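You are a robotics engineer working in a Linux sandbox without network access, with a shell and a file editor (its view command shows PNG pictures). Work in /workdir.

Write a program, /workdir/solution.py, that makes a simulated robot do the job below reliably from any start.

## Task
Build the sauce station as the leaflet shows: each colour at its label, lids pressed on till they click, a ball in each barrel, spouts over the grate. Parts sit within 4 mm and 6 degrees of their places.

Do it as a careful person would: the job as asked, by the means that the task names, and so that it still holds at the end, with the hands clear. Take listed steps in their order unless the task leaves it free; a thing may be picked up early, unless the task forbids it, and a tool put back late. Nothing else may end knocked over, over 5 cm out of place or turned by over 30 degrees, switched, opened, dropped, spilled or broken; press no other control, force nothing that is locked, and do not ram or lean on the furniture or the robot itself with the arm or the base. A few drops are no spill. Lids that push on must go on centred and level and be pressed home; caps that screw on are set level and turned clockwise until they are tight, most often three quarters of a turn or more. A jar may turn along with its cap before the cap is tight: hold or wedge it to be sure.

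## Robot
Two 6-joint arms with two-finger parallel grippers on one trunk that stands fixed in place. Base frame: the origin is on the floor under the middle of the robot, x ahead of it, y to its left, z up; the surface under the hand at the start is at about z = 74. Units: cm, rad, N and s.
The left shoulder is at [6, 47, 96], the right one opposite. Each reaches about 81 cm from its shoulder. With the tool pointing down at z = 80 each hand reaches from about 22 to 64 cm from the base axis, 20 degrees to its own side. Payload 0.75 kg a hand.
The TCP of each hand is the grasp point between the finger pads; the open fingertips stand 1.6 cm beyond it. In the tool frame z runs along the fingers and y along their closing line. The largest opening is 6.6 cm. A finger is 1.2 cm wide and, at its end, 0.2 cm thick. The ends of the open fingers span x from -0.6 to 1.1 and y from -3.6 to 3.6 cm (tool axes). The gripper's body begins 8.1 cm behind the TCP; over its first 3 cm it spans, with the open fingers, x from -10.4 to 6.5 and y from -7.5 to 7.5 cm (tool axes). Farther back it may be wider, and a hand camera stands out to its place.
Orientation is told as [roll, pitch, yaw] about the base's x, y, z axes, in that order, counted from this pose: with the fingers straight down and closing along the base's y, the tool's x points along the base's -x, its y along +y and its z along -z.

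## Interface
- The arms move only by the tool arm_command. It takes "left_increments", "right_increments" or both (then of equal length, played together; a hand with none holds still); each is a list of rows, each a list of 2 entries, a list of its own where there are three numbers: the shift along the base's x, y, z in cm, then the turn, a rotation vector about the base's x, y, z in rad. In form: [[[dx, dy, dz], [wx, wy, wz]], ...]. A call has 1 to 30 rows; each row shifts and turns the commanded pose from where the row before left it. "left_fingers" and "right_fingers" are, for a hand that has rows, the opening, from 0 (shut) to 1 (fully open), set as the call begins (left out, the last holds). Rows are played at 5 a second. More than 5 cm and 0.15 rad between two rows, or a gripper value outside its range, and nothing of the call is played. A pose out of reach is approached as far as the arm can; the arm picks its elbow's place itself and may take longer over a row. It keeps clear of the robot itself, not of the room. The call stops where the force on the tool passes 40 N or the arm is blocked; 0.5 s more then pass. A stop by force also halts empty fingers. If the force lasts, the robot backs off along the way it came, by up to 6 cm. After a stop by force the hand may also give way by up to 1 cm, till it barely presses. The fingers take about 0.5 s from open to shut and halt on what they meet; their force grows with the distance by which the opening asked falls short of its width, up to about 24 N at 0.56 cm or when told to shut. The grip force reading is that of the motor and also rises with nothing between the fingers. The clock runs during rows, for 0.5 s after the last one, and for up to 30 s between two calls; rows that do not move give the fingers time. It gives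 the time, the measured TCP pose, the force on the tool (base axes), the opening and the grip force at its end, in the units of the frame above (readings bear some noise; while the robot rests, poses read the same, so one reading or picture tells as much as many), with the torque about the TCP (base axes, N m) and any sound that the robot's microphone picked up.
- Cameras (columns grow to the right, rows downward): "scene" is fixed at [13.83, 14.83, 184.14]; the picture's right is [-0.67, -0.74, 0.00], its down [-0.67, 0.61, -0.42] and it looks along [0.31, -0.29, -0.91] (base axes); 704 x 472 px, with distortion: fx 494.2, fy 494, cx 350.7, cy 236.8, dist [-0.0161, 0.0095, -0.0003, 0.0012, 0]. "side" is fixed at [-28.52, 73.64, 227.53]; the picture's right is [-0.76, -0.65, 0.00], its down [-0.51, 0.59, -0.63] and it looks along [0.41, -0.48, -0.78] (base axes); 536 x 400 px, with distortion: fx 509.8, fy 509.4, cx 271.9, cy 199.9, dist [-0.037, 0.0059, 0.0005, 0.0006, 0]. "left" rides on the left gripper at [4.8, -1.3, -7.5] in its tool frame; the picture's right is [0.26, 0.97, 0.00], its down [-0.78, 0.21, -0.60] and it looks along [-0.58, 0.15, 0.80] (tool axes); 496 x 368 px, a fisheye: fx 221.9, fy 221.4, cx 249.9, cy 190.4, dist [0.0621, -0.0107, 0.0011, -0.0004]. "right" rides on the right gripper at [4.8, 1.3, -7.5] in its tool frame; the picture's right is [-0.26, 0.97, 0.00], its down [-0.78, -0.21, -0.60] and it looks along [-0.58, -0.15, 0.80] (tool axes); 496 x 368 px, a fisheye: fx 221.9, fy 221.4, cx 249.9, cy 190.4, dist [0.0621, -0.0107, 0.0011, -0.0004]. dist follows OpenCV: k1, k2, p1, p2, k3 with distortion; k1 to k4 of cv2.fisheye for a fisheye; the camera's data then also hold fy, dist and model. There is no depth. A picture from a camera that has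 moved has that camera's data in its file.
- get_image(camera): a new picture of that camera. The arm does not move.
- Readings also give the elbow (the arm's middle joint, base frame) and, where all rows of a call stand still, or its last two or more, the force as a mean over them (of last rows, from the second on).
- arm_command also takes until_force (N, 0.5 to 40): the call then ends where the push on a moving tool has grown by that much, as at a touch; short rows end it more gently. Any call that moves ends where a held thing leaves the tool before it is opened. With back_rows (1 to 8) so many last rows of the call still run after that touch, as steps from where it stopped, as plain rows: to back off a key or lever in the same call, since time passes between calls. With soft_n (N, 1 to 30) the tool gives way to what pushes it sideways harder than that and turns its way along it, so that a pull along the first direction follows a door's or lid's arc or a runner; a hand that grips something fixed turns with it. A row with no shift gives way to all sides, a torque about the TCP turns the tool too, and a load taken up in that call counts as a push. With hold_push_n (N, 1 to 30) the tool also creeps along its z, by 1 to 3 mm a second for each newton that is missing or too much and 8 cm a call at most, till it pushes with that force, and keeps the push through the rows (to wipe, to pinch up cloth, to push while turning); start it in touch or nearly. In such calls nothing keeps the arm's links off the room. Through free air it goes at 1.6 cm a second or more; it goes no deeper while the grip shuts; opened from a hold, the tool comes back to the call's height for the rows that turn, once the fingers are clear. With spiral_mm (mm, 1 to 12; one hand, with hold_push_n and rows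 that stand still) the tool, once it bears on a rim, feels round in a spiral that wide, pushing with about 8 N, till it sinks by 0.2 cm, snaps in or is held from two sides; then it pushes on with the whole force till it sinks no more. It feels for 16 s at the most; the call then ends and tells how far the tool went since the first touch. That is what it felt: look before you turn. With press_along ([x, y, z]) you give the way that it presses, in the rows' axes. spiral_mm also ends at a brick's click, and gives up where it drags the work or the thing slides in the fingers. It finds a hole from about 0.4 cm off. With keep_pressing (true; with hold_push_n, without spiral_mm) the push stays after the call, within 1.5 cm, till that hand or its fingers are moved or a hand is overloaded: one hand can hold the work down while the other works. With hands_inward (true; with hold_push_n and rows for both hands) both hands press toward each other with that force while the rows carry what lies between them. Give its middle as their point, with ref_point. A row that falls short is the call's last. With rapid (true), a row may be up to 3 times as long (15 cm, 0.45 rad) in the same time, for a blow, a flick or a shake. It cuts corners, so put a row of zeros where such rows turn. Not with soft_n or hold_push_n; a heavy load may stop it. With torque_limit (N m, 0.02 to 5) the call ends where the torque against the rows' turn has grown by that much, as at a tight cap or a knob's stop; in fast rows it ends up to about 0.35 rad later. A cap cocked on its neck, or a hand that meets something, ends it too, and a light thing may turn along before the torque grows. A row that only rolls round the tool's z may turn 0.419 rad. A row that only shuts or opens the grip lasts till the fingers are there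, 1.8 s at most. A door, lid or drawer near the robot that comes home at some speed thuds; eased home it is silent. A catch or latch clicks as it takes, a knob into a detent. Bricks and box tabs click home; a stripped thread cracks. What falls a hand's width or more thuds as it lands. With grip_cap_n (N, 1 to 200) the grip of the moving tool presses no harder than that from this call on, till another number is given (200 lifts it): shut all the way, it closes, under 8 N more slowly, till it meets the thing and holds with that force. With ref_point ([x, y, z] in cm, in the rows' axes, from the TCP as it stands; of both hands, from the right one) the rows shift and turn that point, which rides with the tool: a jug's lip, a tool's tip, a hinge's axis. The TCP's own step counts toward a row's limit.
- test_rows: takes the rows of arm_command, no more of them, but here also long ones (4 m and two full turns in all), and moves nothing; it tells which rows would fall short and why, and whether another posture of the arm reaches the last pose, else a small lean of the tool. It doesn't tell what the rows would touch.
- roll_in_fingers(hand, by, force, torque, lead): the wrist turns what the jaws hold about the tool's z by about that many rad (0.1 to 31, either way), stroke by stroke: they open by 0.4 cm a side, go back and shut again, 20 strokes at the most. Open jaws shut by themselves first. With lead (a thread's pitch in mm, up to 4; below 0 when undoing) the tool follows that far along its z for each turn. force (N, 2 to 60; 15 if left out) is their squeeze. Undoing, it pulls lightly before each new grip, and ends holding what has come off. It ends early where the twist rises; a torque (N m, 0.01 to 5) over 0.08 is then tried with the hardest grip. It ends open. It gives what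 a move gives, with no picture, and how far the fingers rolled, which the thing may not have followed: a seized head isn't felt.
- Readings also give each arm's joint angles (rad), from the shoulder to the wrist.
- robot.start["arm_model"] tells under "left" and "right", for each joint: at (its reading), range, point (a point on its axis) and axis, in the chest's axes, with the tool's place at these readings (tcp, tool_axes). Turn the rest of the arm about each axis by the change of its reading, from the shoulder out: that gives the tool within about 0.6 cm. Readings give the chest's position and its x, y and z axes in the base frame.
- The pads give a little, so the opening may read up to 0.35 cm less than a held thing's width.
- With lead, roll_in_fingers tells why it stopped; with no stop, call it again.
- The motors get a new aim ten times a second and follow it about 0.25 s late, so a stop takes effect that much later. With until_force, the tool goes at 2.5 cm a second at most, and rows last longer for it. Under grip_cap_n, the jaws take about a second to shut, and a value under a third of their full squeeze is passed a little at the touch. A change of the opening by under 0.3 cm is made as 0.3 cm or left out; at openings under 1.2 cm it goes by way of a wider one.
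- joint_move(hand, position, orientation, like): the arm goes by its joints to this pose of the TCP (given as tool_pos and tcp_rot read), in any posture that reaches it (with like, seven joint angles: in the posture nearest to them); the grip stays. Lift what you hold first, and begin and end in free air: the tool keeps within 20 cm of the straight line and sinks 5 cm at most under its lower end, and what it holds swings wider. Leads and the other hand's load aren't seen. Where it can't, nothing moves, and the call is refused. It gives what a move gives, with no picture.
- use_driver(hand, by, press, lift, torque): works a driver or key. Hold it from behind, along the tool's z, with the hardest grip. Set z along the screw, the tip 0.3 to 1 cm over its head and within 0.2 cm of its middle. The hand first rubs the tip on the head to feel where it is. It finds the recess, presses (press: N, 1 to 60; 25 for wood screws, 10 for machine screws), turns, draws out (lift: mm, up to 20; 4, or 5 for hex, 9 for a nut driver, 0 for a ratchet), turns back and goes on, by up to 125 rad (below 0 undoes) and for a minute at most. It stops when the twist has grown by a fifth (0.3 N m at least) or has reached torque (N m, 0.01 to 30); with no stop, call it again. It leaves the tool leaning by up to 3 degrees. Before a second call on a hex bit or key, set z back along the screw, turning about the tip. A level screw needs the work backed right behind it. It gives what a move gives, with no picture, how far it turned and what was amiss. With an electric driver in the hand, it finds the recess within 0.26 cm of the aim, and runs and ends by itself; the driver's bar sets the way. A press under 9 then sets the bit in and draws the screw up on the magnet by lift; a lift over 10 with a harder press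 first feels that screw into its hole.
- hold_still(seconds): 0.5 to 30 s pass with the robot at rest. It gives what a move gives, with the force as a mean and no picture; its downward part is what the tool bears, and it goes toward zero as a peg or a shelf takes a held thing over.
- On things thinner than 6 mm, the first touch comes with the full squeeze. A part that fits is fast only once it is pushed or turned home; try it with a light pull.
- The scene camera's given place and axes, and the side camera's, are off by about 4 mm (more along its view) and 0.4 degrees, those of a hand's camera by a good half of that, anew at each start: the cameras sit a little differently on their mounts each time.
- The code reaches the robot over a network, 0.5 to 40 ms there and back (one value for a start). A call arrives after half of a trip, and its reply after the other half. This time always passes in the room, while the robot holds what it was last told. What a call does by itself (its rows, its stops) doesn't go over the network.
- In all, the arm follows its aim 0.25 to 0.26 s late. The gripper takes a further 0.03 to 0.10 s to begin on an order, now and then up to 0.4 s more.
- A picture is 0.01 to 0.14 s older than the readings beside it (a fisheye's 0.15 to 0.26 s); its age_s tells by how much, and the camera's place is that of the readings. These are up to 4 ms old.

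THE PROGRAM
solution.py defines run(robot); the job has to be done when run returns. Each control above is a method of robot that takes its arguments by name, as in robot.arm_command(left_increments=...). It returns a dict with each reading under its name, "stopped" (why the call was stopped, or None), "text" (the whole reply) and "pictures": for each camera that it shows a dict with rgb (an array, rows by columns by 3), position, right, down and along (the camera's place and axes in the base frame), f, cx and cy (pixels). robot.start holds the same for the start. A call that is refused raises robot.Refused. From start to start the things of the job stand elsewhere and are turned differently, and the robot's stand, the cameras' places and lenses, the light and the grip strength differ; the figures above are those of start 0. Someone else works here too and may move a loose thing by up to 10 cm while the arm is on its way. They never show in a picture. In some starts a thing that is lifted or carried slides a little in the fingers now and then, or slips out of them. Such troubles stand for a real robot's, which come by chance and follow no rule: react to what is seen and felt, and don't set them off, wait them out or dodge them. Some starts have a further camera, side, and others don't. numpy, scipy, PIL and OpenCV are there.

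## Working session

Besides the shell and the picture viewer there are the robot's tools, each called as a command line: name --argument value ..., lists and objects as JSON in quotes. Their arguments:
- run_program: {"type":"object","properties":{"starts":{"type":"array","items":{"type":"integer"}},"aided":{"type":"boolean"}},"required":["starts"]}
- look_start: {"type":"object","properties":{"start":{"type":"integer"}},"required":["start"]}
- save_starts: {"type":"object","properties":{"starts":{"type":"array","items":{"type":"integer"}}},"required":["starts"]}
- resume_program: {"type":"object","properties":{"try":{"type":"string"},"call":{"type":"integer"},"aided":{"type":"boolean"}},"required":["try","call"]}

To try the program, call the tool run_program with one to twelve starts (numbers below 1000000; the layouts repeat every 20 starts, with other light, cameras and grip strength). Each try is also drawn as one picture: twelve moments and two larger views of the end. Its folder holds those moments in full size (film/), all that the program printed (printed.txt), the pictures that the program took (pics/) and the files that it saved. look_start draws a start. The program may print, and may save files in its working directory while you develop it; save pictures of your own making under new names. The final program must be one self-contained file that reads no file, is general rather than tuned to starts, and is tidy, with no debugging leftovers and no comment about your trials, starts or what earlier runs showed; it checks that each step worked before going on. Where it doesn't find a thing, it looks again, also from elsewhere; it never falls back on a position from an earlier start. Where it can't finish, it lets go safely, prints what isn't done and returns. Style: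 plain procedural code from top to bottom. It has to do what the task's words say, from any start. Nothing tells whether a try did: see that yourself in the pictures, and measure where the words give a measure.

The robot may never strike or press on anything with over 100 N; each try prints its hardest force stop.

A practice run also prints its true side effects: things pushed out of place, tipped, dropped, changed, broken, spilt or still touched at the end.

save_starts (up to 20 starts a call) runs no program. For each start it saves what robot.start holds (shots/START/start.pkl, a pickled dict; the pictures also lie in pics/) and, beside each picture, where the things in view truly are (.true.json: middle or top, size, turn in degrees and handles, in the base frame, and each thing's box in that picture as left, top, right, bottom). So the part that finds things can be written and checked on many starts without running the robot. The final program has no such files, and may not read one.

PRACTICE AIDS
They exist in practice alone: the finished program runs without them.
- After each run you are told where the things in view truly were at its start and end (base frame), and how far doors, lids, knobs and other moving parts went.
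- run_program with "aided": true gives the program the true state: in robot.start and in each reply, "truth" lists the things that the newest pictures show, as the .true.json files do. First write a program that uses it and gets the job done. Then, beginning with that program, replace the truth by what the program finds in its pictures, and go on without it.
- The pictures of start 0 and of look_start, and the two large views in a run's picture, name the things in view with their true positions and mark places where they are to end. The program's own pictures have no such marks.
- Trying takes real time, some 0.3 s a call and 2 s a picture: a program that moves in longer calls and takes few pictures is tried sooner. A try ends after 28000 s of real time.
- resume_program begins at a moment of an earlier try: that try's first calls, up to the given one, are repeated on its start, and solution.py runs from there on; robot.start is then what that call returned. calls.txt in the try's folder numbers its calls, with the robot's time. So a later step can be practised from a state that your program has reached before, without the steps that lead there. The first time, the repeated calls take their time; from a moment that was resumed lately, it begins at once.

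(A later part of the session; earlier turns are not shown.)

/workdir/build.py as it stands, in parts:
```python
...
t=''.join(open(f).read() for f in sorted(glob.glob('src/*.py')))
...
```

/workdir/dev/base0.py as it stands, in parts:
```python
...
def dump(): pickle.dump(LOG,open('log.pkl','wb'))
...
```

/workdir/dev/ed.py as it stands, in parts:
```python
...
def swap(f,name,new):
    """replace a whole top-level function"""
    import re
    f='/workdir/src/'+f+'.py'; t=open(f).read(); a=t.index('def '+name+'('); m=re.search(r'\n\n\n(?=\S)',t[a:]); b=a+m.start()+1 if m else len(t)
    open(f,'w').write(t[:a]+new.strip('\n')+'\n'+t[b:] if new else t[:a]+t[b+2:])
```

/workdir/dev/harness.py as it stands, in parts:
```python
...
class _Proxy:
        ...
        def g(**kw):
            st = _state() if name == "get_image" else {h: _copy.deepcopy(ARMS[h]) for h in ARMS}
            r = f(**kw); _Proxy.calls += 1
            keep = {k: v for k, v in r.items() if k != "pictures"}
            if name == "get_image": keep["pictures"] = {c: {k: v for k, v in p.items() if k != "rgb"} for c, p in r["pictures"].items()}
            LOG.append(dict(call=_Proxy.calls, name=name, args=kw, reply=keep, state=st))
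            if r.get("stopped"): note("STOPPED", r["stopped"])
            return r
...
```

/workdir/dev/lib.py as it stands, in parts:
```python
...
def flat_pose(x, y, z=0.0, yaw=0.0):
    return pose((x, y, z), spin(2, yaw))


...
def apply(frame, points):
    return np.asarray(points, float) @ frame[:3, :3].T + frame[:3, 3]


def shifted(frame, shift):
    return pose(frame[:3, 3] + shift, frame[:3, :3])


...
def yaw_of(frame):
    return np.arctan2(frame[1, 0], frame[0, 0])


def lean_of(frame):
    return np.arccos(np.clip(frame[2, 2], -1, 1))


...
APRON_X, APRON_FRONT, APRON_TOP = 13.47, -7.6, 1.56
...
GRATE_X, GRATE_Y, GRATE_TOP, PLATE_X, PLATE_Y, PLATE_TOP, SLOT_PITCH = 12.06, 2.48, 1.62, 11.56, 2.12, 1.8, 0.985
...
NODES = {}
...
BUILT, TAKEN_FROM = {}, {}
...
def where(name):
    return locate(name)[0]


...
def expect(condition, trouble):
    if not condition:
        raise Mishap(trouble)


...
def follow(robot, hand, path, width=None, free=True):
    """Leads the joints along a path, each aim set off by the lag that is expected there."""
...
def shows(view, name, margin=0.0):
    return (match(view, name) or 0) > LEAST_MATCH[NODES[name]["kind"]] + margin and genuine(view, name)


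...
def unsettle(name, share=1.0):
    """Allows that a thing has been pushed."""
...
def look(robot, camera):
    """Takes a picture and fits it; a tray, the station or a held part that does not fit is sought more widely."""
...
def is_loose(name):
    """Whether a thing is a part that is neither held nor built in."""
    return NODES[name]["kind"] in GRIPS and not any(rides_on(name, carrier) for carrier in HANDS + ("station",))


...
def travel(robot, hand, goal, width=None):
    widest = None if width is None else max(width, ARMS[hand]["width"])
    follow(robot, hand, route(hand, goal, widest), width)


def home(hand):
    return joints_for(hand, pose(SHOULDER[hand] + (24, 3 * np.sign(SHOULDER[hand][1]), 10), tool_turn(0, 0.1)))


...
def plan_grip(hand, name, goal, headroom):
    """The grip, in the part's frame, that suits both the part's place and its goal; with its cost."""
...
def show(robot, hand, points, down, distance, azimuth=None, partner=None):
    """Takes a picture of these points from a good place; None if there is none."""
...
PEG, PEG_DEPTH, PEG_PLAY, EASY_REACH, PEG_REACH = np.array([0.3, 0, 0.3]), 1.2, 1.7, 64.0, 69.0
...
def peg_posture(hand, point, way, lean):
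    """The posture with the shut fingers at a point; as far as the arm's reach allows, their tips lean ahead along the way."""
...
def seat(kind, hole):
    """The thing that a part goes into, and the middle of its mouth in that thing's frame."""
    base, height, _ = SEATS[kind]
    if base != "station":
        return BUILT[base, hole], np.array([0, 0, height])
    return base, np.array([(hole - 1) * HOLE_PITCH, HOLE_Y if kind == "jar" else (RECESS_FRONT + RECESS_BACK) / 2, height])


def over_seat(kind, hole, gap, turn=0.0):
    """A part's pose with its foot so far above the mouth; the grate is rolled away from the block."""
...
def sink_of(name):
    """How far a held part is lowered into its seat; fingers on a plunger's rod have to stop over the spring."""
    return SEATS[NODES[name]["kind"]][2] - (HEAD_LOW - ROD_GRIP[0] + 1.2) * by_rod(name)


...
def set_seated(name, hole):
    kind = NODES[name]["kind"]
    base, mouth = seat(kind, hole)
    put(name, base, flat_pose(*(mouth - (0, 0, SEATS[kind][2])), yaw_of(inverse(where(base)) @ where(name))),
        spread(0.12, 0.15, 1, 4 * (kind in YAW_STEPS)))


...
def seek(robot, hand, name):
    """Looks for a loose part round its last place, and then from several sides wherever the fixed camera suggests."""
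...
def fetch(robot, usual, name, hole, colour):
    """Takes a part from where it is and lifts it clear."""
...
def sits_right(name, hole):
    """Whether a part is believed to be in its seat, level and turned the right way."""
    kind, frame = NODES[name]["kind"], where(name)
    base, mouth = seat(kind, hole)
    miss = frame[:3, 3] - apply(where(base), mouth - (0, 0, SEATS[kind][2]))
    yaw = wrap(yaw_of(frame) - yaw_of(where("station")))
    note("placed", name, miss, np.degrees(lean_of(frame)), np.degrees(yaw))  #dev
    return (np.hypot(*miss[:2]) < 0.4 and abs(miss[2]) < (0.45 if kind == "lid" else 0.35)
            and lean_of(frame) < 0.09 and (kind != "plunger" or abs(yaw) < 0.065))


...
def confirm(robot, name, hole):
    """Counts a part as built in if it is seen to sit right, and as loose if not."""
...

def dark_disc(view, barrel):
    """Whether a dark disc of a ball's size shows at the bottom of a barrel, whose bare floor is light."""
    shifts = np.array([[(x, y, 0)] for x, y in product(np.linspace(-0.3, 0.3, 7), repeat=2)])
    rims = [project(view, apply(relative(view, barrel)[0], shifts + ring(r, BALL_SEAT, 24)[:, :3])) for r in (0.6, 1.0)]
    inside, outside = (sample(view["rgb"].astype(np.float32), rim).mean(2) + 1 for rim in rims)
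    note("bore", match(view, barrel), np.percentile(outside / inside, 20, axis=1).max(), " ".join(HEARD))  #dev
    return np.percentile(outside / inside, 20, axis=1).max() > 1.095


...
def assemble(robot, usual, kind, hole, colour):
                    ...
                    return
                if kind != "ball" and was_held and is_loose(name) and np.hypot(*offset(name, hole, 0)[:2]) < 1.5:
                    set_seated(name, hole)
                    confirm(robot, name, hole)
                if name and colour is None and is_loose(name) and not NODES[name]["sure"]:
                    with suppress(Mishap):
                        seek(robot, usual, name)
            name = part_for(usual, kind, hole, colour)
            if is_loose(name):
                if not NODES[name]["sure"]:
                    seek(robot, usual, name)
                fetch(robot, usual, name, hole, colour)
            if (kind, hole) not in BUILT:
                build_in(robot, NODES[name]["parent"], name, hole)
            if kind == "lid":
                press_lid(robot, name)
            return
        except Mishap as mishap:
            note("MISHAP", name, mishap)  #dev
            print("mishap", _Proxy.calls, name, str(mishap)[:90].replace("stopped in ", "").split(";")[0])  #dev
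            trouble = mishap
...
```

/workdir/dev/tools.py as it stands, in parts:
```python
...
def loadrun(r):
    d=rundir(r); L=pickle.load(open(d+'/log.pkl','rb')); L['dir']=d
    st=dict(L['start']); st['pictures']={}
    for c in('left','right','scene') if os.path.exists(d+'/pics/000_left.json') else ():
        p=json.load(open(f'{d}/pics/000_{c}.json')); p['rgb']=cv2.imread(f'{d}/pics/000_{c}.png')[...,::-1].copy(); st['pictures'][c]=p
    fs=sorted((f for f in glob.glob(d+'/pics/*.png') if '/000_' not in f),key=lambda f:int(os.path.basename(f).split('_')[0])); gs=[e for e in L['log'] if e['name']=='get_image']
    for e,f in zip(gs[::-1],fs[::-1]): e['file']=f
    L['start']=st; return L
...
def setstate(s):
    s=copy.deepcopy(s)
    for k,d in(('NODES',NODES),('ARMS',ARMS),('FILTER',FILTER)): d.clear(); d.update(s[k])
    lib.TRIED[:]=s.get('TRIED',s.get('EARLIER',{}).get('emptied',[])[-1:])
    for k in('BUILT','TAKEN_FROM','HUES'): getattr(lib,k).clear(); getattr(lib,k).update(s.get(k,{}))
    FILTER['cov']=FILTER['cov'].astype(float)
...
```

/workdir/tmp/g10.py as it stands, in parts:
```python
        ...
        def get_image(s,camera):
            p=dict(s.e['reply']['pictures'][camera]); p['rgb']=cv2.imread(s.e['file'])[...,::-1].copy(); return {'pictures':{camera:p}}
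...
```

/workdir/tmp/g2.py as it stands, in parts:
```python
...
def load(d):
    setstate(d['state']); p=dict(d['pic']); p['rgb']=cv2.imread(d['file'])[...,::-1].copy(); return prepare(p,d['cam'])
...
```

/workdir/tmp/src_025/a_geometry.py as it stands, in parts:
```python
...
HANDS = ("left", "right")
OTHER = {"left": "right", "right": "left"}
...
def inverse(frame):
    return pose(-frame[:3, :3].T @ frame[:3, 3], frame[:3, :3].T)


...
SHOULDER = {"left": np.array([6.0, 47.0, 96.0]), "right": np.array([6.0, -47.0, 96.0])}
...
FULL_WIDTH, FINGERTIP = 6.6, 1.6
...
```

```bash
cd /workdir && cat src/h_slide.py; ls tmp/mock.py dev/mock.py
```

```text
# ---------------------------------------------------------------- sliding the station within reach of both arms

# Places on the table are complex numbers here, and the station's turn is a unit complex number.
HOLES = np.array([(hole - 1) * HOLE_PITCH + 1j * HOLE_Y for hole in range(3)])
OUTLINE = np.array([x + 1j * y for x in np.linspace(-BLOCK_X, BLOCK_X, 5) for y in (APRON_FRONT, BLOCK_BACK)])
BALANCE, FRICTION_RADIUS = 2j, 11.0
PEG, PEG_DEPTH, PEG_PLAY, EASY_REACH, PEG_REACH = np.array([0.3, 0, 0.3]), 1.2, 1.7, 64.0, 69.0
# The shut fingers catch in one of the three holes or, to draw the station forwards only, behind the front lip of its recess.
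CATCHES = np.r_[HOLES, HOLES.real + 1j * (RECESS_FRONT + PEG_PLAY + 0.5)]


def flat(name):
    frame = where(name)
    return complex(*frame[:2, 3]), np.exp(1j * yaw_of(frame))


def reach_of(hand, places):
    return abs(places - complex(*SHOULDER[hand][:2]))


def dragged(place, turn, peg, shift):
    """Where the station gets to when a point of it is drawn a short way."""
    lever = turn * (peg - BALANCE)
    after = turn * np.exp(1j * (lever.conj() * shift).imag / (FRICTION_RADIUS ** 2 + abs(lever) ** 2))
    return place + (turn - after) * peg + shift, after


def room_round(place, turn):
    """How far the station is from the trays, and from the table's near edge, which runs just before them."""
    points, room, edge = place[:, None] + turn[:, None] * OUTLINE, 99.0, 99.0
    for tray, left, right, near, far in (("jar tray", -JAR_TRAY_X, JAR_TRAY_X, JAR_TRAY_NEAR, JAR_TRAY_FAR),
                                         ("pump tray", PUMP_TRAY_LEFT, PUMP_TRAY_RIGHT, PUMP_TRAY_NEAR, PUMP_TRAY_FAR)):
        origin, axis = flat(tray)
        local = (points - origin) / axis
        room = np.minimum(room, np.max([left - local.real, local.real - right, near - local.imag, local.imag - far], 0).min(1))
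        edge = min(edge, (origin + axis * ((left + right) / 2 + 1j * near)).real - 1.5)
    return room, points.real.min(1) - edge


def awkwardness(place, turn):
    """How badly a place of the station suits the work of both arms."""
    holes = place[:, None] + turn[:, None] * HOLES
    room, edge = room_round(place, turn)
    stretch = np.array([reach_of("left", holes).max(1) - 68.5, reach_of("right", holes).max(1) - 65.5])
    excess = [*stretch, 0.25 * (abs(np.angle(turn * np.exp(0.75j), deg=True)) - 40), 1.5 * (0.5 - room), -1.5 * edge]
    return (np.hypot(np.maximum(excess, 0), 1.5) - 1.5).sum(0) + 0.4 * (np.clip(stretch - 4, 0, 5) ** 2).sum(0)


def plan_strokes(failed):
    """The first of the strokes that best bring the station into reach, as (catch, shift); None if none pays."""
    place, turn = (np.array([part]) for part in flat("station"))
    spent, first, best = np.zeros(1), None, (awkwardness(place, turn)[0], None)
    least_room = min(0.6, room_round(place, turn)[0][0] - 0.2)
    ways = np.exp(2j * np.pi * np.arange(20) / 20)
    for _ in range(6):
        source, catch, way = (part.ravel() for part in np.meshgrid(range(len(place)), range(len(CATCHES)), ways))
        source, catch, way = (part[(catch < 3) | ((way / turn[source]).imag < -0.85)] for part in (source, catch, way))
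        place, turn, spent, ends = place[source], turn[source], spent[source] + np.where(catch < 3, 0.7, 1.2), []
        needed, usable = {hand: reach_of(hand, place + turn * CATCHES[catch]) for hand in HANDS}, True
        for length in range(1, 15):
            for spot, direction in failed:
                spent = spent + 0.5 * (abs(place + turn * CATCHES[catch] - spot) < 5) * ((way / direction).real > 0.85)
            place, turn = dragged(place, turn, CATCHES[catch], way)
            room, edge = room_round(place, turn)
            needed = {hand: np.maximum(needed[hand], reach_of(hand, place + turn * CATCHES[catch])) for hand in HANDS}
            reach, usable = np.minimum(*needed.values()), usable & (room > least_room) & (edge > -3.5)
            keep, effort = usable & (reach < PEG_REACH), 0.03 * length + 0.3 * np.maximum(reach - EASY_REACH, 0)
            if length in (2, 3, 5, 7, 10, 14):
                stroke = np.c_[catch, length * way] if first is None else first[source]
                ends.append((place[keep], turn[keep], (spent + effort)[keep], stroke[keep]))
        place, turn, spent, first = (np.concatenate(part) for part in zip(*ends))
        if not len(place):
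            break
        cost = spent + awkwardness(place, turn)
        order = np.argsort(cost)
        cells = np.c_[np.round(place[order] / 2), np.round(np.angle(turn[order]) / 0.12)]
        order = order[np.sort(np.unique(np.c_[cells.real, cells.imag], axis=0, return_index=True)[1])[:70]]
        if cost[order[0]] < best[0]:
            best = (cost[order[0]], (int(first[order[0], 0].real), first[order[0], 1]))
        place, turn, spent, first = place[order], turn[order], spent[order], first[order]
    return best[1]


def peg_posture(hand, point, way, lean):
    """The posture with the shut fingers at a point; as far as the arm's reach allows, their tips lean ahead along the way."""
    azimuth = bearing(hand, point)
    outward, aside, _ = np.clip(2 * spin(2, -azimuth) @ way, -1, 1)
    for tilt in np.arange(lean * (0.75 if outward > 0 else 0.45) * outward, 0.9, 0.02):
        turn = tool_turn(azimuth, tilt, lean * aside)
        joints = joints_for(hand, pose(point - turn @ PEG, turn))
        if joints is not None and joints[2] > JOINT_LOW[2] + 0.15:
            return joints
    raise Mishap("the station is out of reach")


def pull(robot, hand, start, way, lengths, lean, press):
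    """Leads the fingers along a line; the soft joints' aims lead by a level pull that grows with what they fall short."""
    arm, force = ARMS[hand], 6 * way - (0, 0, press)
    for length in [*lengths[1:], lengths[-1], lengths[-1], lengths[-1]]:
        wanted = peg_posture(hand, start + length * way, way, lean)
        aim = wanted + joint_torques(hand, wanted, start + length * way, force) / STIFFNESS
        aim -= expected_lag(hand, wanted, np.sign(wanted - arm["joints"]))
        play(robot, hand, np.linspace(arm["aim"], aim, 7)[1:], rest=1)
        short = start + length * way - apply(where(hand), PEG)
        force = force + 3.5 * short * (1, 1, 0) * (length > PEG_PLAY)
        note("drag", length, short, force, arm["force"])  #dev
        if np.hypot(*force[:2]) > 28 or not -1.5 < short[2] < 1.1 or length == lengths[-1] and short @ way < 0.5:
            break
    play(robot, hand, np.linspace(arm["aim"], arm["joints"] - expected_lag(hand, arm["joints"], np.zeros(6)), 5)[1:])


def drag(robot, hand, catch, shift):
    """Puts the shut fingers into a catch of the station and draws it along."""
    height = BLOCK_TOP - PEG_DEPTH if catch < 3 else RECESS_FLOOR + FINGERTIP - PEG[2]
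    inside = np.array([CATCHES[catch].real, CATCHES[catch].imag, height])
    start, way = apply(where("station"), inside), np.array([shift.real, shift.imag, 0]) / abs(shift)
    lengths = np.linspace(0, abs(shift) + PEG_PLAY, 3 + int(abs(shift) / 2))
    travel(robot, OTHER[hand], home(OTHER[hand]), FULL_WIDTH)
    for lean in (0.48, 0.3, 0) if catch < 3 else (0.3, 0):
        gaps = clearances(hand, [peg_posture(hand, start + length * way, way, lean) for length in lengths], 0)
        room = min(gap.min() for name, gap in gaps.items() if name != "station")
        if room > 0.8:
            break
    expect(room > 0.2, "there is no room to slide the station")
    travel(robot, hand, peg_posture(hand, start + (0, 0, 9), way, lean), FULL_WIDTH)
    expect(shows(look(robot, hand), "station"), "the station is not where it was")
    start = apply(where("station"), inside)
    for lifts, width in (((8, 7, 6, 5.5, 5), 0), ((4, 3, 2, 1.2, 0.5, 0), None)):
        follow(robot, hand, [peg_posture(hand, start + (0, 0, lift), way, lean) for lift in lifts], width)
    with suppress(Mishap):
        pull(robot, hand, start, way, lengths, lean, 0 if catch < 3 else 8)
    end = apply(where(hand), PEG)
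    place, turn = flat("station")
    for _ in range(10):
        place, turn = dragged(place, turn, CATCHES[catch], complex(*(end - start - PEG_PLAY * way)[:2]) / 10)
    put("station", "table", flat_pose(place.real, place.imag, 0, np.angle(turn)), spread(1.0, 0, 0, 5))
    note("dragged", hand, catch, np.round(shift, 1), lean, end - start - PEG_PLAY * way, np.round(place, 1), np.angle(turn, deg=True))  #dev
    retreat = ((0.4, 0), (0.8, 0.3), (1.1, 1), (1.2, 2), (1.2, 3.5), (1.2, 5), (1.2, 6.5), (1.2, 8))
    follow(robot, hand, [peg_posture(hand, end - back * way + (0, 0, lift), way, lean) for back, lift in retreat], free=False)


def find_station(robot, hand):
    """Looks at the station from a hand and, where that does not show it, from the scene camera."""
    for eye in (hand, OTHER[hand], hand):
        view = show(robot, eye, apply(where("station"), [(0, 0, BLOCK_TOP)]), 0.9, 24)
        if view and not shows(view, "station") and search(view, "station", where("station")[:3, 3], 12, 0.42):
            observe(view)
        if view and shows(view, "station"):
            note("station", match(view, "station"), np.round(flat("station")[0], 1), np.angle(flat("station")[1], deg=True))  #dev
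            return
        search(overview(robot), "station", where("station")[:3, 3], 20, 0.3)
    raise Mishap("the station cannot be found")


def bring_station_near(robot):
    """Slides the station stroke by stroke, and shuns the strokes that got it nowhere."""
    failed = []
    find_station(robot, "right")
    for _ in range(30):
        stroke = plan_strokes(failed)
        if stroke is None:
            break
        (place, turn), (catch, shift) = flat("station"), stroke
        spot = place + turn * CATCHES[catch]
        hand = min(HANDS, key=lambda hand: reach_of(hand, spot + np.array([0, shift])).max())
        try:
            drag(robot, hand, catch, shift)
        except Mishap as mishap:
            note("MISHAP", mishap)  #dev
            rise(robot, hand, 6)
            unsettle("station")
        find_station(robot, hand)
        place, turn = flat("station")
        if abs(place + turn * CATCHES[catch] - spot) < min(0.5 * abs(shift), 2.5):
            note("failed stroke")  #dev
            failed.append((place + turn * CATCHES[catch], shift / abs(shift)))
    note("slid", awkwardness(*(np.array([part]) for part in flat("station")))[0])  #dev
dev/mock.pyls: cannot access 'tmp/mock.py': No such file or directory
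```

```bash
cd /workdir && cat > tmp/g16.py <<'EOF'
import sys; sys.path.insert(0,'dev')
from tools import *
out=[]
if not os.path.exists('tmp/gstates.pkl'):
  for d in sorted(glob.glob('runs/0[12]*_start*')):
    if not os.path.exists(d+'/log.pkl'): continue
    try: L=loadrun(d)
    except Exception as ex: continue
    G=[e for e in L['log'] if e['name']=='get_image' and 'state' in e]
    K=[i for i,e in enumerate(G) if e['state']['NODES'].get('grate',{}).get('parent') in('right','left')]
    if not K or K[0]<2: continue
    out.append((d,G[K[0]-1]['state']))
  pickle.dump(out,open('tmp/gstates.pkl','wb'))
out=pickle.load(open('tmp/gstates.pkl','rb')); R=[]
for d,s in out:
    setstate(s); BUILT.clear()
    if 'right joints' not in NODES: continue
    try: hold,cost=plan_grip('right','grate',over_seat('grate',1,-sink_of('grate')),sink_of('grate')+2)
    except Exception as ex: print(d,'err',ex); continue
    st=where('station'); p=apply(hold,(0.3,0,1.05))
    R.append((int(d.split('start')[1])%20,d[5:],st[:2,3],round(np.degrees(yaw_of(st))),round(cost,1),round(np.degrees(np.pi-lean_of(hold))),round(p[0],1)))
for r in sorted(R,key=lambda r:r[:2]): print(*r)
EOF
./py tmp/g16.py | awk '{print}' | column -c 200 | head -90
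```

```text
bash: column: command not found
```

```bash
cd /workdir && ./py tmp/g16.py | paste - - - | head -90
```

```text
0 010_start60 [39.78 -6.92] -89 13.4 5 1.2	0 022_start160 [39.48 -6.15] -89 13.5 5 1.2	0 023_start200 [39.4  -6.22] -88 13.5 5 1.2
1 011_start81 [40.75 -2.93] -85 13.0 5 1.2	1 019_start141 [38.43 -2.76] -86 13.1 5 1.2	1 020_start161 [38.29 -2.5 ] -87 13.5 15 0.0
1 023_start201 [37.44 -3.86] -86 9.3 5 1.2	2 011_start82 [41.7  -6.41] -91 12.9 5 1.2	2 013_start102 [41.16 -6.68] -91 13.1 5 1.2
2 018_start142 [41.   -7.53] -90 13.3 5 1.2	2 021_start182 [41.4  -7.49] -89 13.0 5 1.2	2 022_start162 [42.04 -6.58] -88 12.6 10 -2.4
2 026_start242 [48.67 -8.16] -143 10.6 10 0.0	3 011_start83 [45.06 -2.66] -6 13.1 5 1.2	3 013_start103 [45.27 -5.09] -3 12.9 5 1.2
3 019_start143 [44.54 -4.91] -3 12.8 5 1.2	3 020_start163 [44.22 -5.01] -5 12.9 5 1.2	3 023_start203 [44.63 -4.71] -3 13.0 5 1.2
3 024_start223 [45.89 -4.04] -4 12.6 5 1.2	4 021_start184 [45.43 -4.44] 0 13.3 5 1.2	4 022_start164 [46.55 -4.31] -1 13.6 5 1.2
5 018_start165 [46.58 -2.84] -87 13.0 5 1.2	5 023_start205 [49.5  -4.76] -86 13.0 5 1.2	5 024_start225 [46.51 -2.15] -90 13.0 0 2.4
6 019_start146 [42.29 -6.96] -89 13.1 5 1.2	6 020_start166 [42.73 -7.43] -89 13.2 0 2.4	6 023_start206 [41.62 -6.59] -88 13.0 5 1.2
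7 010_start67 [39.97 -1.99] -84 13.4 5 1.2	7 013_start107 [36.2  -3.39] -88 13.2 5 1.2	7 018_start147 [39.19 -2.44] -88 13.7 5 1.2
7 022_start167 [43.99 -5.33] -6 13.7 5 1.2	8 019_start148 [37.13 -3.99] -90 13.0 5 1.2	8 022_start168 [40.12 -2.33] -83 12.9 5 1.2
9 011_start89 [45.91 -6.26] -2 7.7 5 0.0	9 013_start109 [41.58 -8.3 ] -2 7.1 0 0.0	9 022_start169 [44.16 -6.67] -2 7.8 0 0.0
10 018_start170 [40.8  -2.65] -44 14.0 5 1.2	10 023_start210 [36.6  -2.47] -84 13.1 5 1.2	11 019_start151 [39.04 -3.5 ] -86 12.8 5 1.2
11 020_start171 [38.93 -3.02] -85 12.9 5 1.2	11 023_start211 [38.93 -3.51] -85 12.4 5 1.2	12 021_start172 [41.3  -2.42] -81 12.8 5 1.2
12 023_start212 [41.09 -2.2 ] -81 12.7 5 1.2	13 013_start113 [39.5  -9.96] -6 13.4 5 1.2	13 018_start153 [41.04 -7.51] 2 13.4 5 1.2
13 022_start173 [40.7  -8.87] -6 13.2 5 1.2	14 010_start74 [44.1  -2.73] -1 13.3 5 1.2	14 021_start174 [42.41 -1.18] -6 13.3 5 1.2
14 023_start214 [40.99 -1.72] -3 13.4 5 1.2	15 011_start95 [45.49 -4.83] -102 12.8 5 1.2	15 013_start115 [40.1  -3.89] -84 13.2 5 1.2
15 022_start175 [39.47 -2.97] -84 12.7 5 1.2	16 019_start156 [39.74 -3.03] -88 7.5 0 0.0	16 023_start216 [38.73 -3.43] -83 8.0 0 0.0
17 021_start177 [44.36 -2.56] -1 13.0 5 1.2	17 023_start217 [45.43 -4.63] -5 12.6 5 1.2	18 010_start78 [42.62 -3.45] -5 12.9 5 1.2
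18 021_start178 [43.3  -3.42] -5 12.6 5 1.2	19 011_start99 [46.99 -5.54] -6 13.3 5 1.2	19 018_start159 [46.65 -4.84] -2 13.1 5 1.2
19 023_start219 [47.51 -1.72] -30 13.7 5 1.2		
```

```bash
cd /workdir && cat src/e_motion.py; cat dev/ed.py; cat build.py; ls dev; cat dev/harness.py 2>/dev/null
```

```text
# ---------------------------------------------------------------- moving

# A joint rests off its aim by: a bias, a share of its load, and friction that grows with the load.
LAG_GUESS = 1e-3 * np.array([[0, 0, 2.3, 0], [3, 2.8, 7, 1.7], [1, 1.3, 3, 1.2],
                             [0, 0, 2.3, 0], [0, 2, 2.5, 0], [0, 0, 2.3, 0]])
LAG_DOUBT = 1e-3 * np.array([[2, 0, 2, 0], [5, 1, 4, 0.6], [4, 1, 3, 0.8],
                             [3, 8, 2, 3], [3, 5, 2, 2], [3, 8, 2, 3]])
STIFFNESS = np.array([150.0, 270.0, 300.0, 85.0, 140.0, 13.0])


class Mishap(Exception):
    """A step did not go as planned."""


def expect(condition, trouble):
    if not condition:
        raise Mishap(trouble)


def joint_torques(hand, joints, point, force):
    """What a force at a point of the hand does to each joint, in N m."""
    _, points, axes = forward(hand, joints)
    return np.cross(axes, point - points) @ force / 100


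def lag_terms(hand, joints, way):
    tool, points, axes = forward(hand, joints)
    load = np.zeros(6)
    for joint_count, weight, middle in ((2, 8, (points[1] + 2 * points[2]) / 3), (3, 7, (points[2] + points[3]) / 2),
                                        (6, 8, apply(tool, (-1, 0, -12)))):
        load[:joint_count] -= weight / 100 * np.cross(axes, middle - points)[:joint_count, 2]
    return np.c_[np.ones(6), load, -way, -way * abs(load)]


def expected_lag(hand, joints, way):
    return (lag_terms(hand, joints, way) * ARMS[hand]["lag"]).sum(1)


def learn_lag(hand, way, distance):
    arm = ARMS[hand]
    arm["lag cov"][:, 0, 0] += (3e-4 + 1e-4 * min(distance, 20)) ** 2
    terms = lag_terms(hand, arm["joints"], way)
    for j in np.nonzero(way)[0]:
        link = arm["lag cov"][j] @ terms[j]
        gain = link / (terms[j] @ link + 4e-3 ** 2)
        surprise = arm["joints"][j] - arm["aim"][j] - terms[j] @ arm["lag"][j]
        arm["lag"][j] += gain * np.clip(surprise, -0.015, 0.015)
        arm["lag cov"][j] -= np.outer(gain, link)


def joints_for(hand, tool):
    """The readings at which the tool truly has this pose; None where the arm cannot work."""
    joints = backward(hand, tool @ inverse(NODES[hand]["pose"]))
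    if joints is None:
        return None
    joints = joints - NODES[hand + " joints"]["pose"]
    return joints if (joints > JOINT_LOW).all() and (joints < JOINT_HIGH).all() else None


def posture(hand, tool):
    joints = joints_for(hand, tool)
    expect(joints is not None, "a pose is out of reach")
    return joints


def straight_path(hand, start, goal, step):
    """Joint angles along a straight line of the tool."""
    shift, turn = goal[:3, 3] - start[:3, 3], turn_between(start, goal)
    count = int(np.ceil(max(np.linalg.norm(shift), 30 * np.linalg.norm(turn), 1e-6) / step))
    return [posture(hand, pose(start[:3, 3] + part * shift, Rotation.from_rotvec(part * turn).as_matrix() @ start[:3, :3]))
            for part in np.arange(1, count + 1) / count]


def swing_path(start, goal, step=3.0):
    """Joint angles on a straight line of the joints, eased at both ends."""
    count = 1 + int(np.linalg.norm((goal - start) * [60, 50, 40, 25, 25, 25]) * 1.3 / step)
    parts = np.arange(1, count + 1) / count
    return [start + (goal - start) * (part - 0.8 * np.sin(2 * np.pi * part) / (2 * np.pi)) for part in parts]


def sync(robot, hand):
    """Gives the arm a known aim where it stands, from which later rows are counted."""
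    arm = ARMS[hand]
    arm["aim"] = arm["joints"] - expected_lag(hand, arm["joints"], np.zeros(6))
    tool = forward(hand, arm["aim"])[0]
    try:
        take_readings(robot.joint_move(hand=hand, position=tool[:3, 3].tolist(),
                                       orientation=Rotation.from_matrix(tool[:3, :3] @ TOOL_DOWN).as_euler("xyz").tolist(),
                                       like=np.insert(arm["aim"] * JOINT_SIGNS[hand], 2, 0).tolist()))
    except robot.Refused:
        note("sync refused")  #dev
        arm["aim"] = arm["joints"]
    renew_slack(hand, 20)


def play(robot, hand, aims, width=None, rest=2):
    """Sends the joints' aims as rows of the tool."""
    arm, rows = ARMS[hand], []
    last = forward(hand, arm["aim"])[0]
    for aim in aims:
        tool = forward(hand, aim)[0]
        shift, turn = tool[:3, 3] - last[:3, 3], turn_between(last, tool)
        count = 1 + int(max(np.linalg.norm(shift) / 4.9, np.linalg.norm(turn) / 0.145))
        rows += [[(shift / count).tolist(), (turn / count).tolist()]] * count
        last, arm["aim"] = tool, aim
    rows += [[[0, 0, 0], [0, 0, 0]]] * rest
    fingers = {} if width is None else {hand + "_fingers": float(np.clip(width / FULL_WIDTH, 0, 1))}
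    for first in range(0, len(rows), 30):
        reply = robot.arm_command(**{hand + "_increments": rows[first:first + 30]}, **fingers)
        take_readings(reply)
        if reply["stopped"]:
            for each in HANDS:
                sync(robot, each)
            raise Mishap(reply["stopped"])


def follow(robot, hand, path, width=None, free=True):
    """Leads the joints along a path, each aim set off by the lag that is expected there."""
    arm = ARMS[hand]
    before, last, way, aims = arm["joints"], arm["joints"], np.zeros(6), []
    lag = arm["joints"] - arm["aim"]
    for joints in path:
        moving = abs(joints - last) > 4e-4
        way, last = np.where(moving, np.sign(joints - last), way), np.where(moving, joints, last)
        aims.append(joints - np.where(way != 0, expected_lag(hand, joints, way), lag))
    play(robot, hand, aims, width)
    distance = 40 * np.linalg.norm(arm["joints"] - before)
    renew_slack(hand, distance)
    if free:
        steps = np.diff([before] + list(path), axis=0)
        last_run = (steps * np.cumprod((steps * way > -1e-5)[::-1], axis=0)[::-1]).sum(0) + arm["joints"] - path[-1]
        learn_lag(hand, way * (last_run * way > 1e-3), distance)


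def glide(robot, hand, goal, step=1.5, width=None, free=True):
    follow(robot, hand, straight_path(hand, where(hand), goal, step), width, free)


def settle(robot, hand, goal, point, across, upright=0.3):
    """Brings a point that rides with the tool to where the goal puts it; the joints with little friction do the last of it."""
    for _ in range(5):
        spot, joints = apply(where(hand), point), ARMS[hand]["joints"]
        miss = apply(goal, point) - spot
        if np.hypot(*miss[:2]) > 0.45 or abs(miss[2]) > upright or np.linalg.norm(turn_between(where(hand), goal)) > 0.03:
            glide(robot, hand, goal, 0.6)
        elif np.hypot(*miss[:2]) > across:
            _, points, axes = forward(hand, joints)
            moves = np.cross(axes, spot - points)[:, :2] * np.array([[1], [0], [0], [1], [1], [0]])
            follow(robot, hand, [joints + moves @ np.linalg.solve(moves.T @ moves + 4 * np.eye(2), miss[:2])])
        else:
            return
def sub(f,a,b,n=1):
    f='/workdir/src/'+f+'.py' if '/' not in f else f
    t=open(f).read(); assert a in t,(f,a); assert n==0 or t.count(a)==n,(f,a,t.count(a)); open(f,'w').write(t.replace(a,b))
def swap(f,name,new):
    """replace a whole top-level function"""
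    import re
    f='/workdir/src/'+f+'.py'; t=open(f).read(); a=t.index('def '+name+'('); m=re.search(r'\n\n\n(?=\S)',t[a:]); b=a+m.start()+1 if m else len(t)
    open(f,'w').write(t[:a]+new.strip('\n')+'\n'+t[b:] if new else t[:a]+t[b+2:])
import sys,glob,re
# build.py [final] [extra files...]: joins src/*.py; lines that end in '#dev' are left out of the final file
final='final' in sys.argv; extra=[a for a in sys.argv[1:] if a.endswith('.py')]
t=''.join(open(f).read() for f in sorted(glob.glob('src/*.py')))
if final: t=''.join(l for l in t.splitlines(True) if not l.rstrip().endswith('#dev'))
else:
    open('dev/lib.py','w').write(t+'\ndef note(*a):\n    if VERBOSE[0]: print(*a)\nVERBOSE=[False]\n')
    t+=''.join('\n'+open(f).read() for f in extra)+open('dev/harness.py').read()
if 'lib' not in sys.argv: open('solution.py','w').write(t)
compile(t,'solution.py','exec')
ba.py
ba2.py
base0.py
calls.py
cases.py
crop.py
dims.py
ed.py
ends.py
fit0.py
geo.py
harness.py
heard.py
kin.py
lib.py
mock.py
mont.py
moves.py
n.sh
see.py
slips.py
t9.py
tools.py
verify.py
vgrate.py
x_bore.py
x_drop.py
x_far.py
x_grate.py
x_noise.py
x_relay.py
x_slide.py
x_survey.py


# ================================================================ development only
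import pickle as _pickle, time as _time, traceback as _tb, copy as _copy
LOG = []
_T0 = _time.time()
_main = run
_out = []
def _state():
    return _copy.deepcopy(dict(NODES=NODES, ARMS=ARMS, FILTER={"cov": FILTER["cov"].astype(np.float32)}, BUILT=BUILT, TAKEN_FROM=TAKEN_FROM, TRIED=TRIED, HUES={k: [np.median(v, 0)] for k, v in HUES.items()}))
def _resume(robot, folder, call):
    """State as it was before the picture `call`; resume with that call's number."""
    st = [e for e in _pickle.load(open(f"/workdir/runs/{folder}/log.pkl", "rb"))["log"] if e["call"] == call][0]["state"]
    for k, v in st.items(): globals()[k].clear(); (globals()[k].extend if k == "TRIED" else globals()[k].update)(v)
    FILTER["cov"] = FILTER["cov"].astype(float); _Proxy.calls = call
def note(*a):
    s = " ".join(np.array2string(np.asarray(x), precision=2, suppress_small=True, max_line_width=200) if isinstance(x, (np.ndarray, np.floating, float)) else str([None if y is None else round(float(y), 2) for y in x]) if isinstance(x, list) else str(x) for x in a)
    _out.append(f"[{_Proxy.calls}] {s}")
class _Proxy:
    calls = 0
    def __init__(self, robot): self._r = robot; self.start = robot.start; self.Refused = robot.Refused
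    def __getattr__(self, name):
        f = getattr(self._r, name)
        def g(**kw):
            st = _state() if name == "get_image" else {h: _copy.deepcopy(ARMS[h]) for h in ARMS}
            r = f(**kw); _Proxy.calls += 1
            keep = {k: v for k, v in r.items() if k != "pictures"}
            if name == "get_image": keep["pictures"] = {c: {k: v for k, v in p.items() if k != "rgb"} for c, p in r["pictures"].items()}
            LOG.append(dict(call=_Proxy.calls, name=name, args=kw, reply=keep, state=st))
            if r.get("stopped"): note("STOPPED", r["stopped"])
            return r
        return g
def run(robot):
    np.set_printoptions(precision=2, suppress=True, linewidth=200)
    try:
        _main(_Proxy(robot))
    except Exception:
        _out.append(_tb.format_exc()); print(_tb.format_exc()[-600:])
    _pickle.dump(dict(log=LOG, start={k: v for k, v in robot.start.items() if k != "pictures"}, end=_state()), open("log.pkl", "wb"))
    open("notes.txt", "w").write("\n".join(_out) + "\n")
    print("calls", _Proxy.calls, "real", round(_time.time() - _T0), "cpu", round(_time.process_time()))
```

```bash
cd /workdir && cat > tmp/e2.py <<'EOF'
import sys; sys.path.insert(0,'dev'); from ed import *
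sub('i_job','''    return (np.hypot(*miss[:2]) < 0.4 and abs(miss[2]) < (0.45 if kind == "lid" else 0.35)
            and lean_of(frame) < 0.09 and (kind != "plunger" or abs(yaw) < 0.065))
''','''    return (np.hypot(*miss[:2]) < 0.4 and abs(miss[2]) < (0.45 if kind == "lid" else 0.35) and lean_of(frame) < 0.09
            and (kind != "plunger" or abs(yaw) < 0.065) and (kind != "grate" or abs(miss @ frame[:3, 0]) < 0.3))
''')
sub('i_job','''def dark_disc(view, barrel):''','''def overhang(name):
    """How far along the recess a loose grate lies off its place; 0 unless it lies in line with the recess."""
    ends = apply(inverse(where("station")) @ where(name), [(-GRATE_X, 0, 0), (GRATE_X, 0, 0)]) - seat("grate", 1)[1]
    return ends[:, 0].mean() * (NODES[name]["kind"] == "grate" and abs(ends[:, 1:]).max() < 0.8)


def push_home(robot, name):
    """Pushes a grate with one end on the rim of the recess along until it drops in; the block leaves no room for a grip."""
    side, height = np.sign(overhang(name)), APRON_TOP + 0.75 + FINGERTIP - PEG[2]
    start, end = (np.array([side * (GRATE_X + out), -5, height]) for out in (abs(overhang(name)) + 2, 0.1))
    above, way = apply(where("station"), start + (0, 0, 6)), -side * where("station")[:3, 0]
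    hand = min(HANDS, key=lambda hand: np.linalg.norm(above - SHOULDER[hand]))
    travel(robot, OTHER[hand], home(OTHER[hand]), FULL_WIDTH)
    travel(robot, hand, peg_posture(hand, above, way, 0), FULL_WIDTH)
    expect(shows(look(robot, hand), "station"), "the station is not where it was")
    for first, last in pairwise((start + (0, 0, 6), start, end, start, start + (0, 0, 6))):
        line_of_tips = apply(where("station"), np.linspace(first, last, 9)[1:])
        follow(robot, hand, [peg_posture(hand, point, way, 0) for point in line_of_tips], 0, free=False)
    set_seated(name, 1)
    unsettle("station", 0.3)
    show(robot, hand, apply(where("station"), [(side * x, -5, APRON_TOP) for x in (6, 9, 12)]), 1.2, 15)
    confirm(robot, name, 1)


def dark_disc(view, barrel):''')
sub('i_job','''            if is_loose(name):
                if not NODES[name]["sure"]:
                    seek(robot, usual, name)
                fetch(robot, usual, name, hole, colour)
''','''            if is_loose(name) and not NODES[name]["sure"]:
                seek(robot, usual, name)
            if is_loose(name) and overhang(name):
                push_home(robot, name)
            if is_loose(name):
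                fetch(robot, usual, name, hole, colour)
''')
EOF
python tmp/e2.py; head -20 src/a_geometry.py; python --version; cat dev/x_drop.py; sed -n 1,116p src/c_state.py
```

```text
"""Builds the sauce station: grate, jars, lids, barrels, balls, springs and plungers.

One Kalman filter holds the arms' errors, the cameras' places and the poses of all things; it is
fed by fitting the things' edges in the pictures. Lengths are in cm, angles in rad unless said.
"""
from contextlib import suppress
from itertools import permutations, product

import cv2
import numpy as np
from scipy.spatial.distance import cdist
from scipy.spatial.transform import Rotation

HANDS = ("left", "right")
OTHER = {"left": "right", "right": "left"}
TABLE_Z = 74.0
RANDOM = np.random.default_rng(0)


# ---------------------------------------------------------------- poses
Python 3.13.15


_job = run
_ODDS = {"grate": 0.0, "jar": 0.0, "lid": 0.0, "barrel": 1, "ball": 0.0, "spring": 1, "plunger": 1}
class _Dropper:
    """Practice only: lets go of some parts in mid-carry."""
    def __init__(self, robot):
        self._r = robot; self.start = robot.start; self.Refused = robot.Refused
        self.rng = np.random.default_rng(int(robot.start["pictures"]["scene"]["rgb"].sum()))
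        self.plan = {k: int(self.rng.integers(3 if k != "grate" else 1)) for k, p in _ODDS.items() if self.rng.random() < p}
    def __getattr__(self, name): return getattr(self._r, name)
    def arm_command(self, **kw):
        hand = "left" if "left_increments" in kw else "right"; rows = kw[hand + "_increments"]
        kind = NODES[carried(hand)[0]]["kind"] if carried(hand) else None
        if kind in self.plan and sum(k[0] == kind for k in BUILT) == self.plan[kind] and np.hypot(*np.sum(rows, 0)[0][:2]) > 6:
            del self.plan[kind]; m = 1 + int(self.rng.random() * 0.55 * len(rows))
            self._r.arm_command(**{hand + "_increments": rows[:m]})
            self._r.arm_command(**{hand + "_increments": rows[m:m + 1] + [[[0, 0, 0], [0, 0, 0]]] * 3, hand + "_fingers": 1.0})
            r = self._r.arm_command(**{hand + "_increments": [[[0, 0, 0], [0, 0, 0]]] * 5, hand + "_fingers": 0.0})
            return dict(r, stopped="DROPPED")
        return self._r.arm_command(**kw)
def run(robot):
    _job(_Dropper(robot))


# ---------------------------------------------------------------- what is known, and how well

NODES = {}
FILTER = {"cov": np.zeros((0, 0))}
ARMS = {}
HUES = {}
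HEARD = []
BUILT, TAKEN_FROM = {}, {}
EARLIER, CHANGES, TRIED = {}, {}, []
JOINT_ERROR = np.radians([0.5, 0.6, 0.8, 1.5, 2.0, 4.0])
HAND_SLACK = np.array([0.08, 0.08, 0.08, 0.005, 0.005, 0.005])


def spread(across, along, lean, yaw):
    """Standard deviations of a pose in its own axes; the angles are given in degrees."""
    return np.array([across, across, along, *np.radians([lean, lean, yaw])])


def put(name, parent, local, sigma, kind=None):
    """Sets a node's pose in its parent's frame and forgets what was known of it."""
    if name not in NODES:
        size = len(FILTER["cov"])
        NODES[name] = {"at": slice(size, size + 6), "kind": kind}
        FILTER["cov"] = np.pad(FILTER["cov"], (0, 6))
    node = NODES[name]
    node.update(parent=parent, pose=local, lost=False, sure=False)
    FILTER["cov"][node["at"], :] = FILTER["cov"][:, node["at"]] = 0
    loosen(name, sigma)


def loosen(name, sigma):
    at = NODES[name]["at"]
    FILTER["cov"][at, at] += np.diag(np.square(sigma))


def locate(name):
    """A node's pose in the base frame, and the matrix from the filter's errors to its twist."""
    node = NODES[name]
    if node["parent"]:
        frame, twist = locate(node["parent"])
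    else:
        frame, twist = np.eye(4), np.zeros((6, len(FILTER["cov"])))
    if name in HANDS:
        frame, points, axes = forward(name, ARMS[name]["joints"] + NODES[name + " joints"]["pose"])
        twist[:, NODES[name + " joints"]["at"]] = np.c_[np.cross(points, axes), axes].T
    frame = frame @ node["pose"]
    turn = frame[:3, :3]
    twist[:, node["at"]] = np.block([[turn, np.cross(frame[:3, 3], turn.T).T], [np.zeros((3, 3)), turn]])
    return frame, twist


def where(name):
    return locate(name)[0]


def rides_on(name, carrier):
    return name is not None and (name == carrier or rides_on(NODES[name]["parent"], carrier))


def correct(step):
    for node in NODES.values():
        part = step[node["at"]]
        if node["pose"].ndim == 1:
            node["pose"] = node["pose"] + part
        elif part.any():
            node["pose"] = node["pose"] @ nudges(part[None])[0]


def snapshot():
    return {name: dict(node) for name, node in NODES.items()}, FILTER["cov"].copy()


def restore(state):
    for name, node in state[0].items():
        NODES[name].update(node)
    FILTER["cov"] = state[1].copy()


def renew_slack(hand, distance):
    """What the joints' offsets leave unexplained changes as the hand moves."""
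    keep, node = np.exp(-(distance + 0.3) / 20), NODES[hand]
    error = np.r_[node["pose"][:3, 3], turn_between(np.eye(4), node["pose"])]
    node["pose"] = nudges(keep * error[None])[0]
    FILTER["cov"][node["at"], :] *= keep
    FILTER["cov"][:, node["at"]] *= keep
    loosen(hand, np.sqrt(1 - keep ** 2) * HAND_SLACK)


def camera_pose(picture):
    axes = np.array([picture["right"], picture["down"], picture["along"]], float).T
    return pose(picture["position"], Rotation.from_matrix(axes).as_matrix())


def take_readings(reply):
    HEARD.extend((reply.get("heard") or "").replace(",", " ").split())
    for hand in HANDS:
        ARMS[hand].update(joints=np.array(reply[hand + "_joint angles"])[[0, 1, 3, 4, 5, 6]] * JOINT_SIGNS[hand],
                          width=reply[hand + "_gripper_width"], force=np.array(reply[hand + "_force"]))


def begin(start):
    for store in (NODES, HUES, BUILT, TAKEN_FROM, EARLIER, CHANGES, TRIED):
        store.clear()
    FILTER["cov"] = np.zeros((0, 0))
    for hand in HANDS:
        ARMS[hand] = {"lag": LAG_GUESS.copy(), "lag cov": np.array([np.diag(row ** 2) for row in LAG_DOUBT])}
    take_readings(start)
    put("table", None, flat_pose(0, 0, TABLE_Z), spread(0, 0.2, 0, 0))
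    put("scene camera", None, camera_pose(start["pictures"]["scene"]), spread(0.55, 1.0, 0.5, 0.5))
    for hand in HANDS:
        read = pose(start[hand + "_tool_pos"], Rotation.from_euler("xyz", start[hand + "_tcp_rot"]).as_matrix() @ TOOL_DOWN)
        put(hand + " joints", None, np.zeros(6), JOINT_ERROR)
        put(hand, None, np.eye(4), HAND_SLACK, "fingers")
        put(hand + " camera", hand, inverse(read) @ camera_pose(start["pictures"][hand]), spread(0.25, 0.3, 0.3, 0.3))
```

```bash
cd /workdir && cat > tmp/e3.py <<'EOF'
import sys; sys.path.insert(0,'dev'); from ed import *
swap('i_job','overhang','''def overhang(name):
    """How far along the recess the grate lies off its place; 0 unless it lies in line with the recess."""
    ends = apply(inverse(where("station")) @ where(name), [(-GRATE_X, 0, 0), (GRATE_X, 0, 0)]) - seat("grate", 1)[1]
    return ends[:, 0].mean() if abs(ends[:, 1:]).max() < 0.8 else 0
''')
swap('i_job','push_home','''def push_home(robot, name):
    """Pushes a grate with one end on the rim of the recess along until it drops in; the block leaves no room for a grip."""
    side, height = np.sign(overhang(name)), APRON_TOP + 0.75 + FINGERTIP - PEG[2]
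    start, end = (np.array([side * (GRATE_X + out), -5, height]) for out in (abs(overhang(name)) + 2, 0.1))
    above, way = start + (0, 0, 8), -side * where("station")[:3, 0]
    hand = min(HANDS, key=lambda hand: np.linalg.norm(apply(where("station"), start) - SHOULDER[hand]))
    travel(robot, OTHER[hand], home(OTHER[hand]), FULL_WIDTH)
    travel(robot, hand, peg_posture(hand, apply(where("station"), above), way, 0), FULL_WIDTH)
    expect(shows(look(robot, hand), "station"), "the station is not where it was")
    for first, last in ((above, start), (start, end), (end, start), (start, above)):
        points = apply(where("station"), np.linspace(first, last, 11)[1:])
        follow(robot, hand, [peg_posture(hand, point, way, 0) for point in points], 0, free=False)
    set_seated(name, 1)
    unsettle("station", 0.3)
    show(robot, hand, apply(where("station"), [(side * x, -5, APRON_TOP) for x in (6, 9, 12)]), 1.2, 15)
    confirm(robot, name, 1)
''')
sub('i_job','if is_loose(name) and overhang(name):','if is_loose(name) and kind == "grate" and overhang(name):')
EOF
python tmp/e3.py; cat > dev/x_rim.py <<'EOF'
STEPS = STEPS[:1]
_job = run; _SHIFT = [0]; _over = over_seat; _letgo = let_go
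def over_seat(kind, hole, gap, turn=0.0):
    return shifted(_over(kind, hole, gap, turn), _SHIFT[0] * where("station")[:3, 0])
def let_go(robot, hand, name):
    _letgo(robot, hand, name); _SHIFT[0] = 0
def _truth(robot, tag):
    for c in ("scene", "left", "right"):
        tt = robot.get_image(camera=c).get("truth", [])
        s = [t for t in tt if "station" in t["name"]]; g = [t for t in tt if "grate" in t["name"]]
        if s and g: print(tag, c, apply(inverse(flat_pose(*s[0]["centre"][:2], 74, np.radians(s[0]["yaw"]))), g[0]["centre"]), "believed", (inverse(where("station")) @ where("grate"))[:3, 3])
def run(robot):
    _SHIFT[0] = float(np.random.default_rng(int(robot.start["pictures"]["scene"]["rgb"].sum())).choice([-2.5, -0.8, -0.45, 0.45, 0.8, 2.5]))
    print("shift", _SHIFT[0])
    _job(robot)
    _truth(robot, "end")
EOF
python build.py dev/x_rim.py
```

```text
(no output)
```

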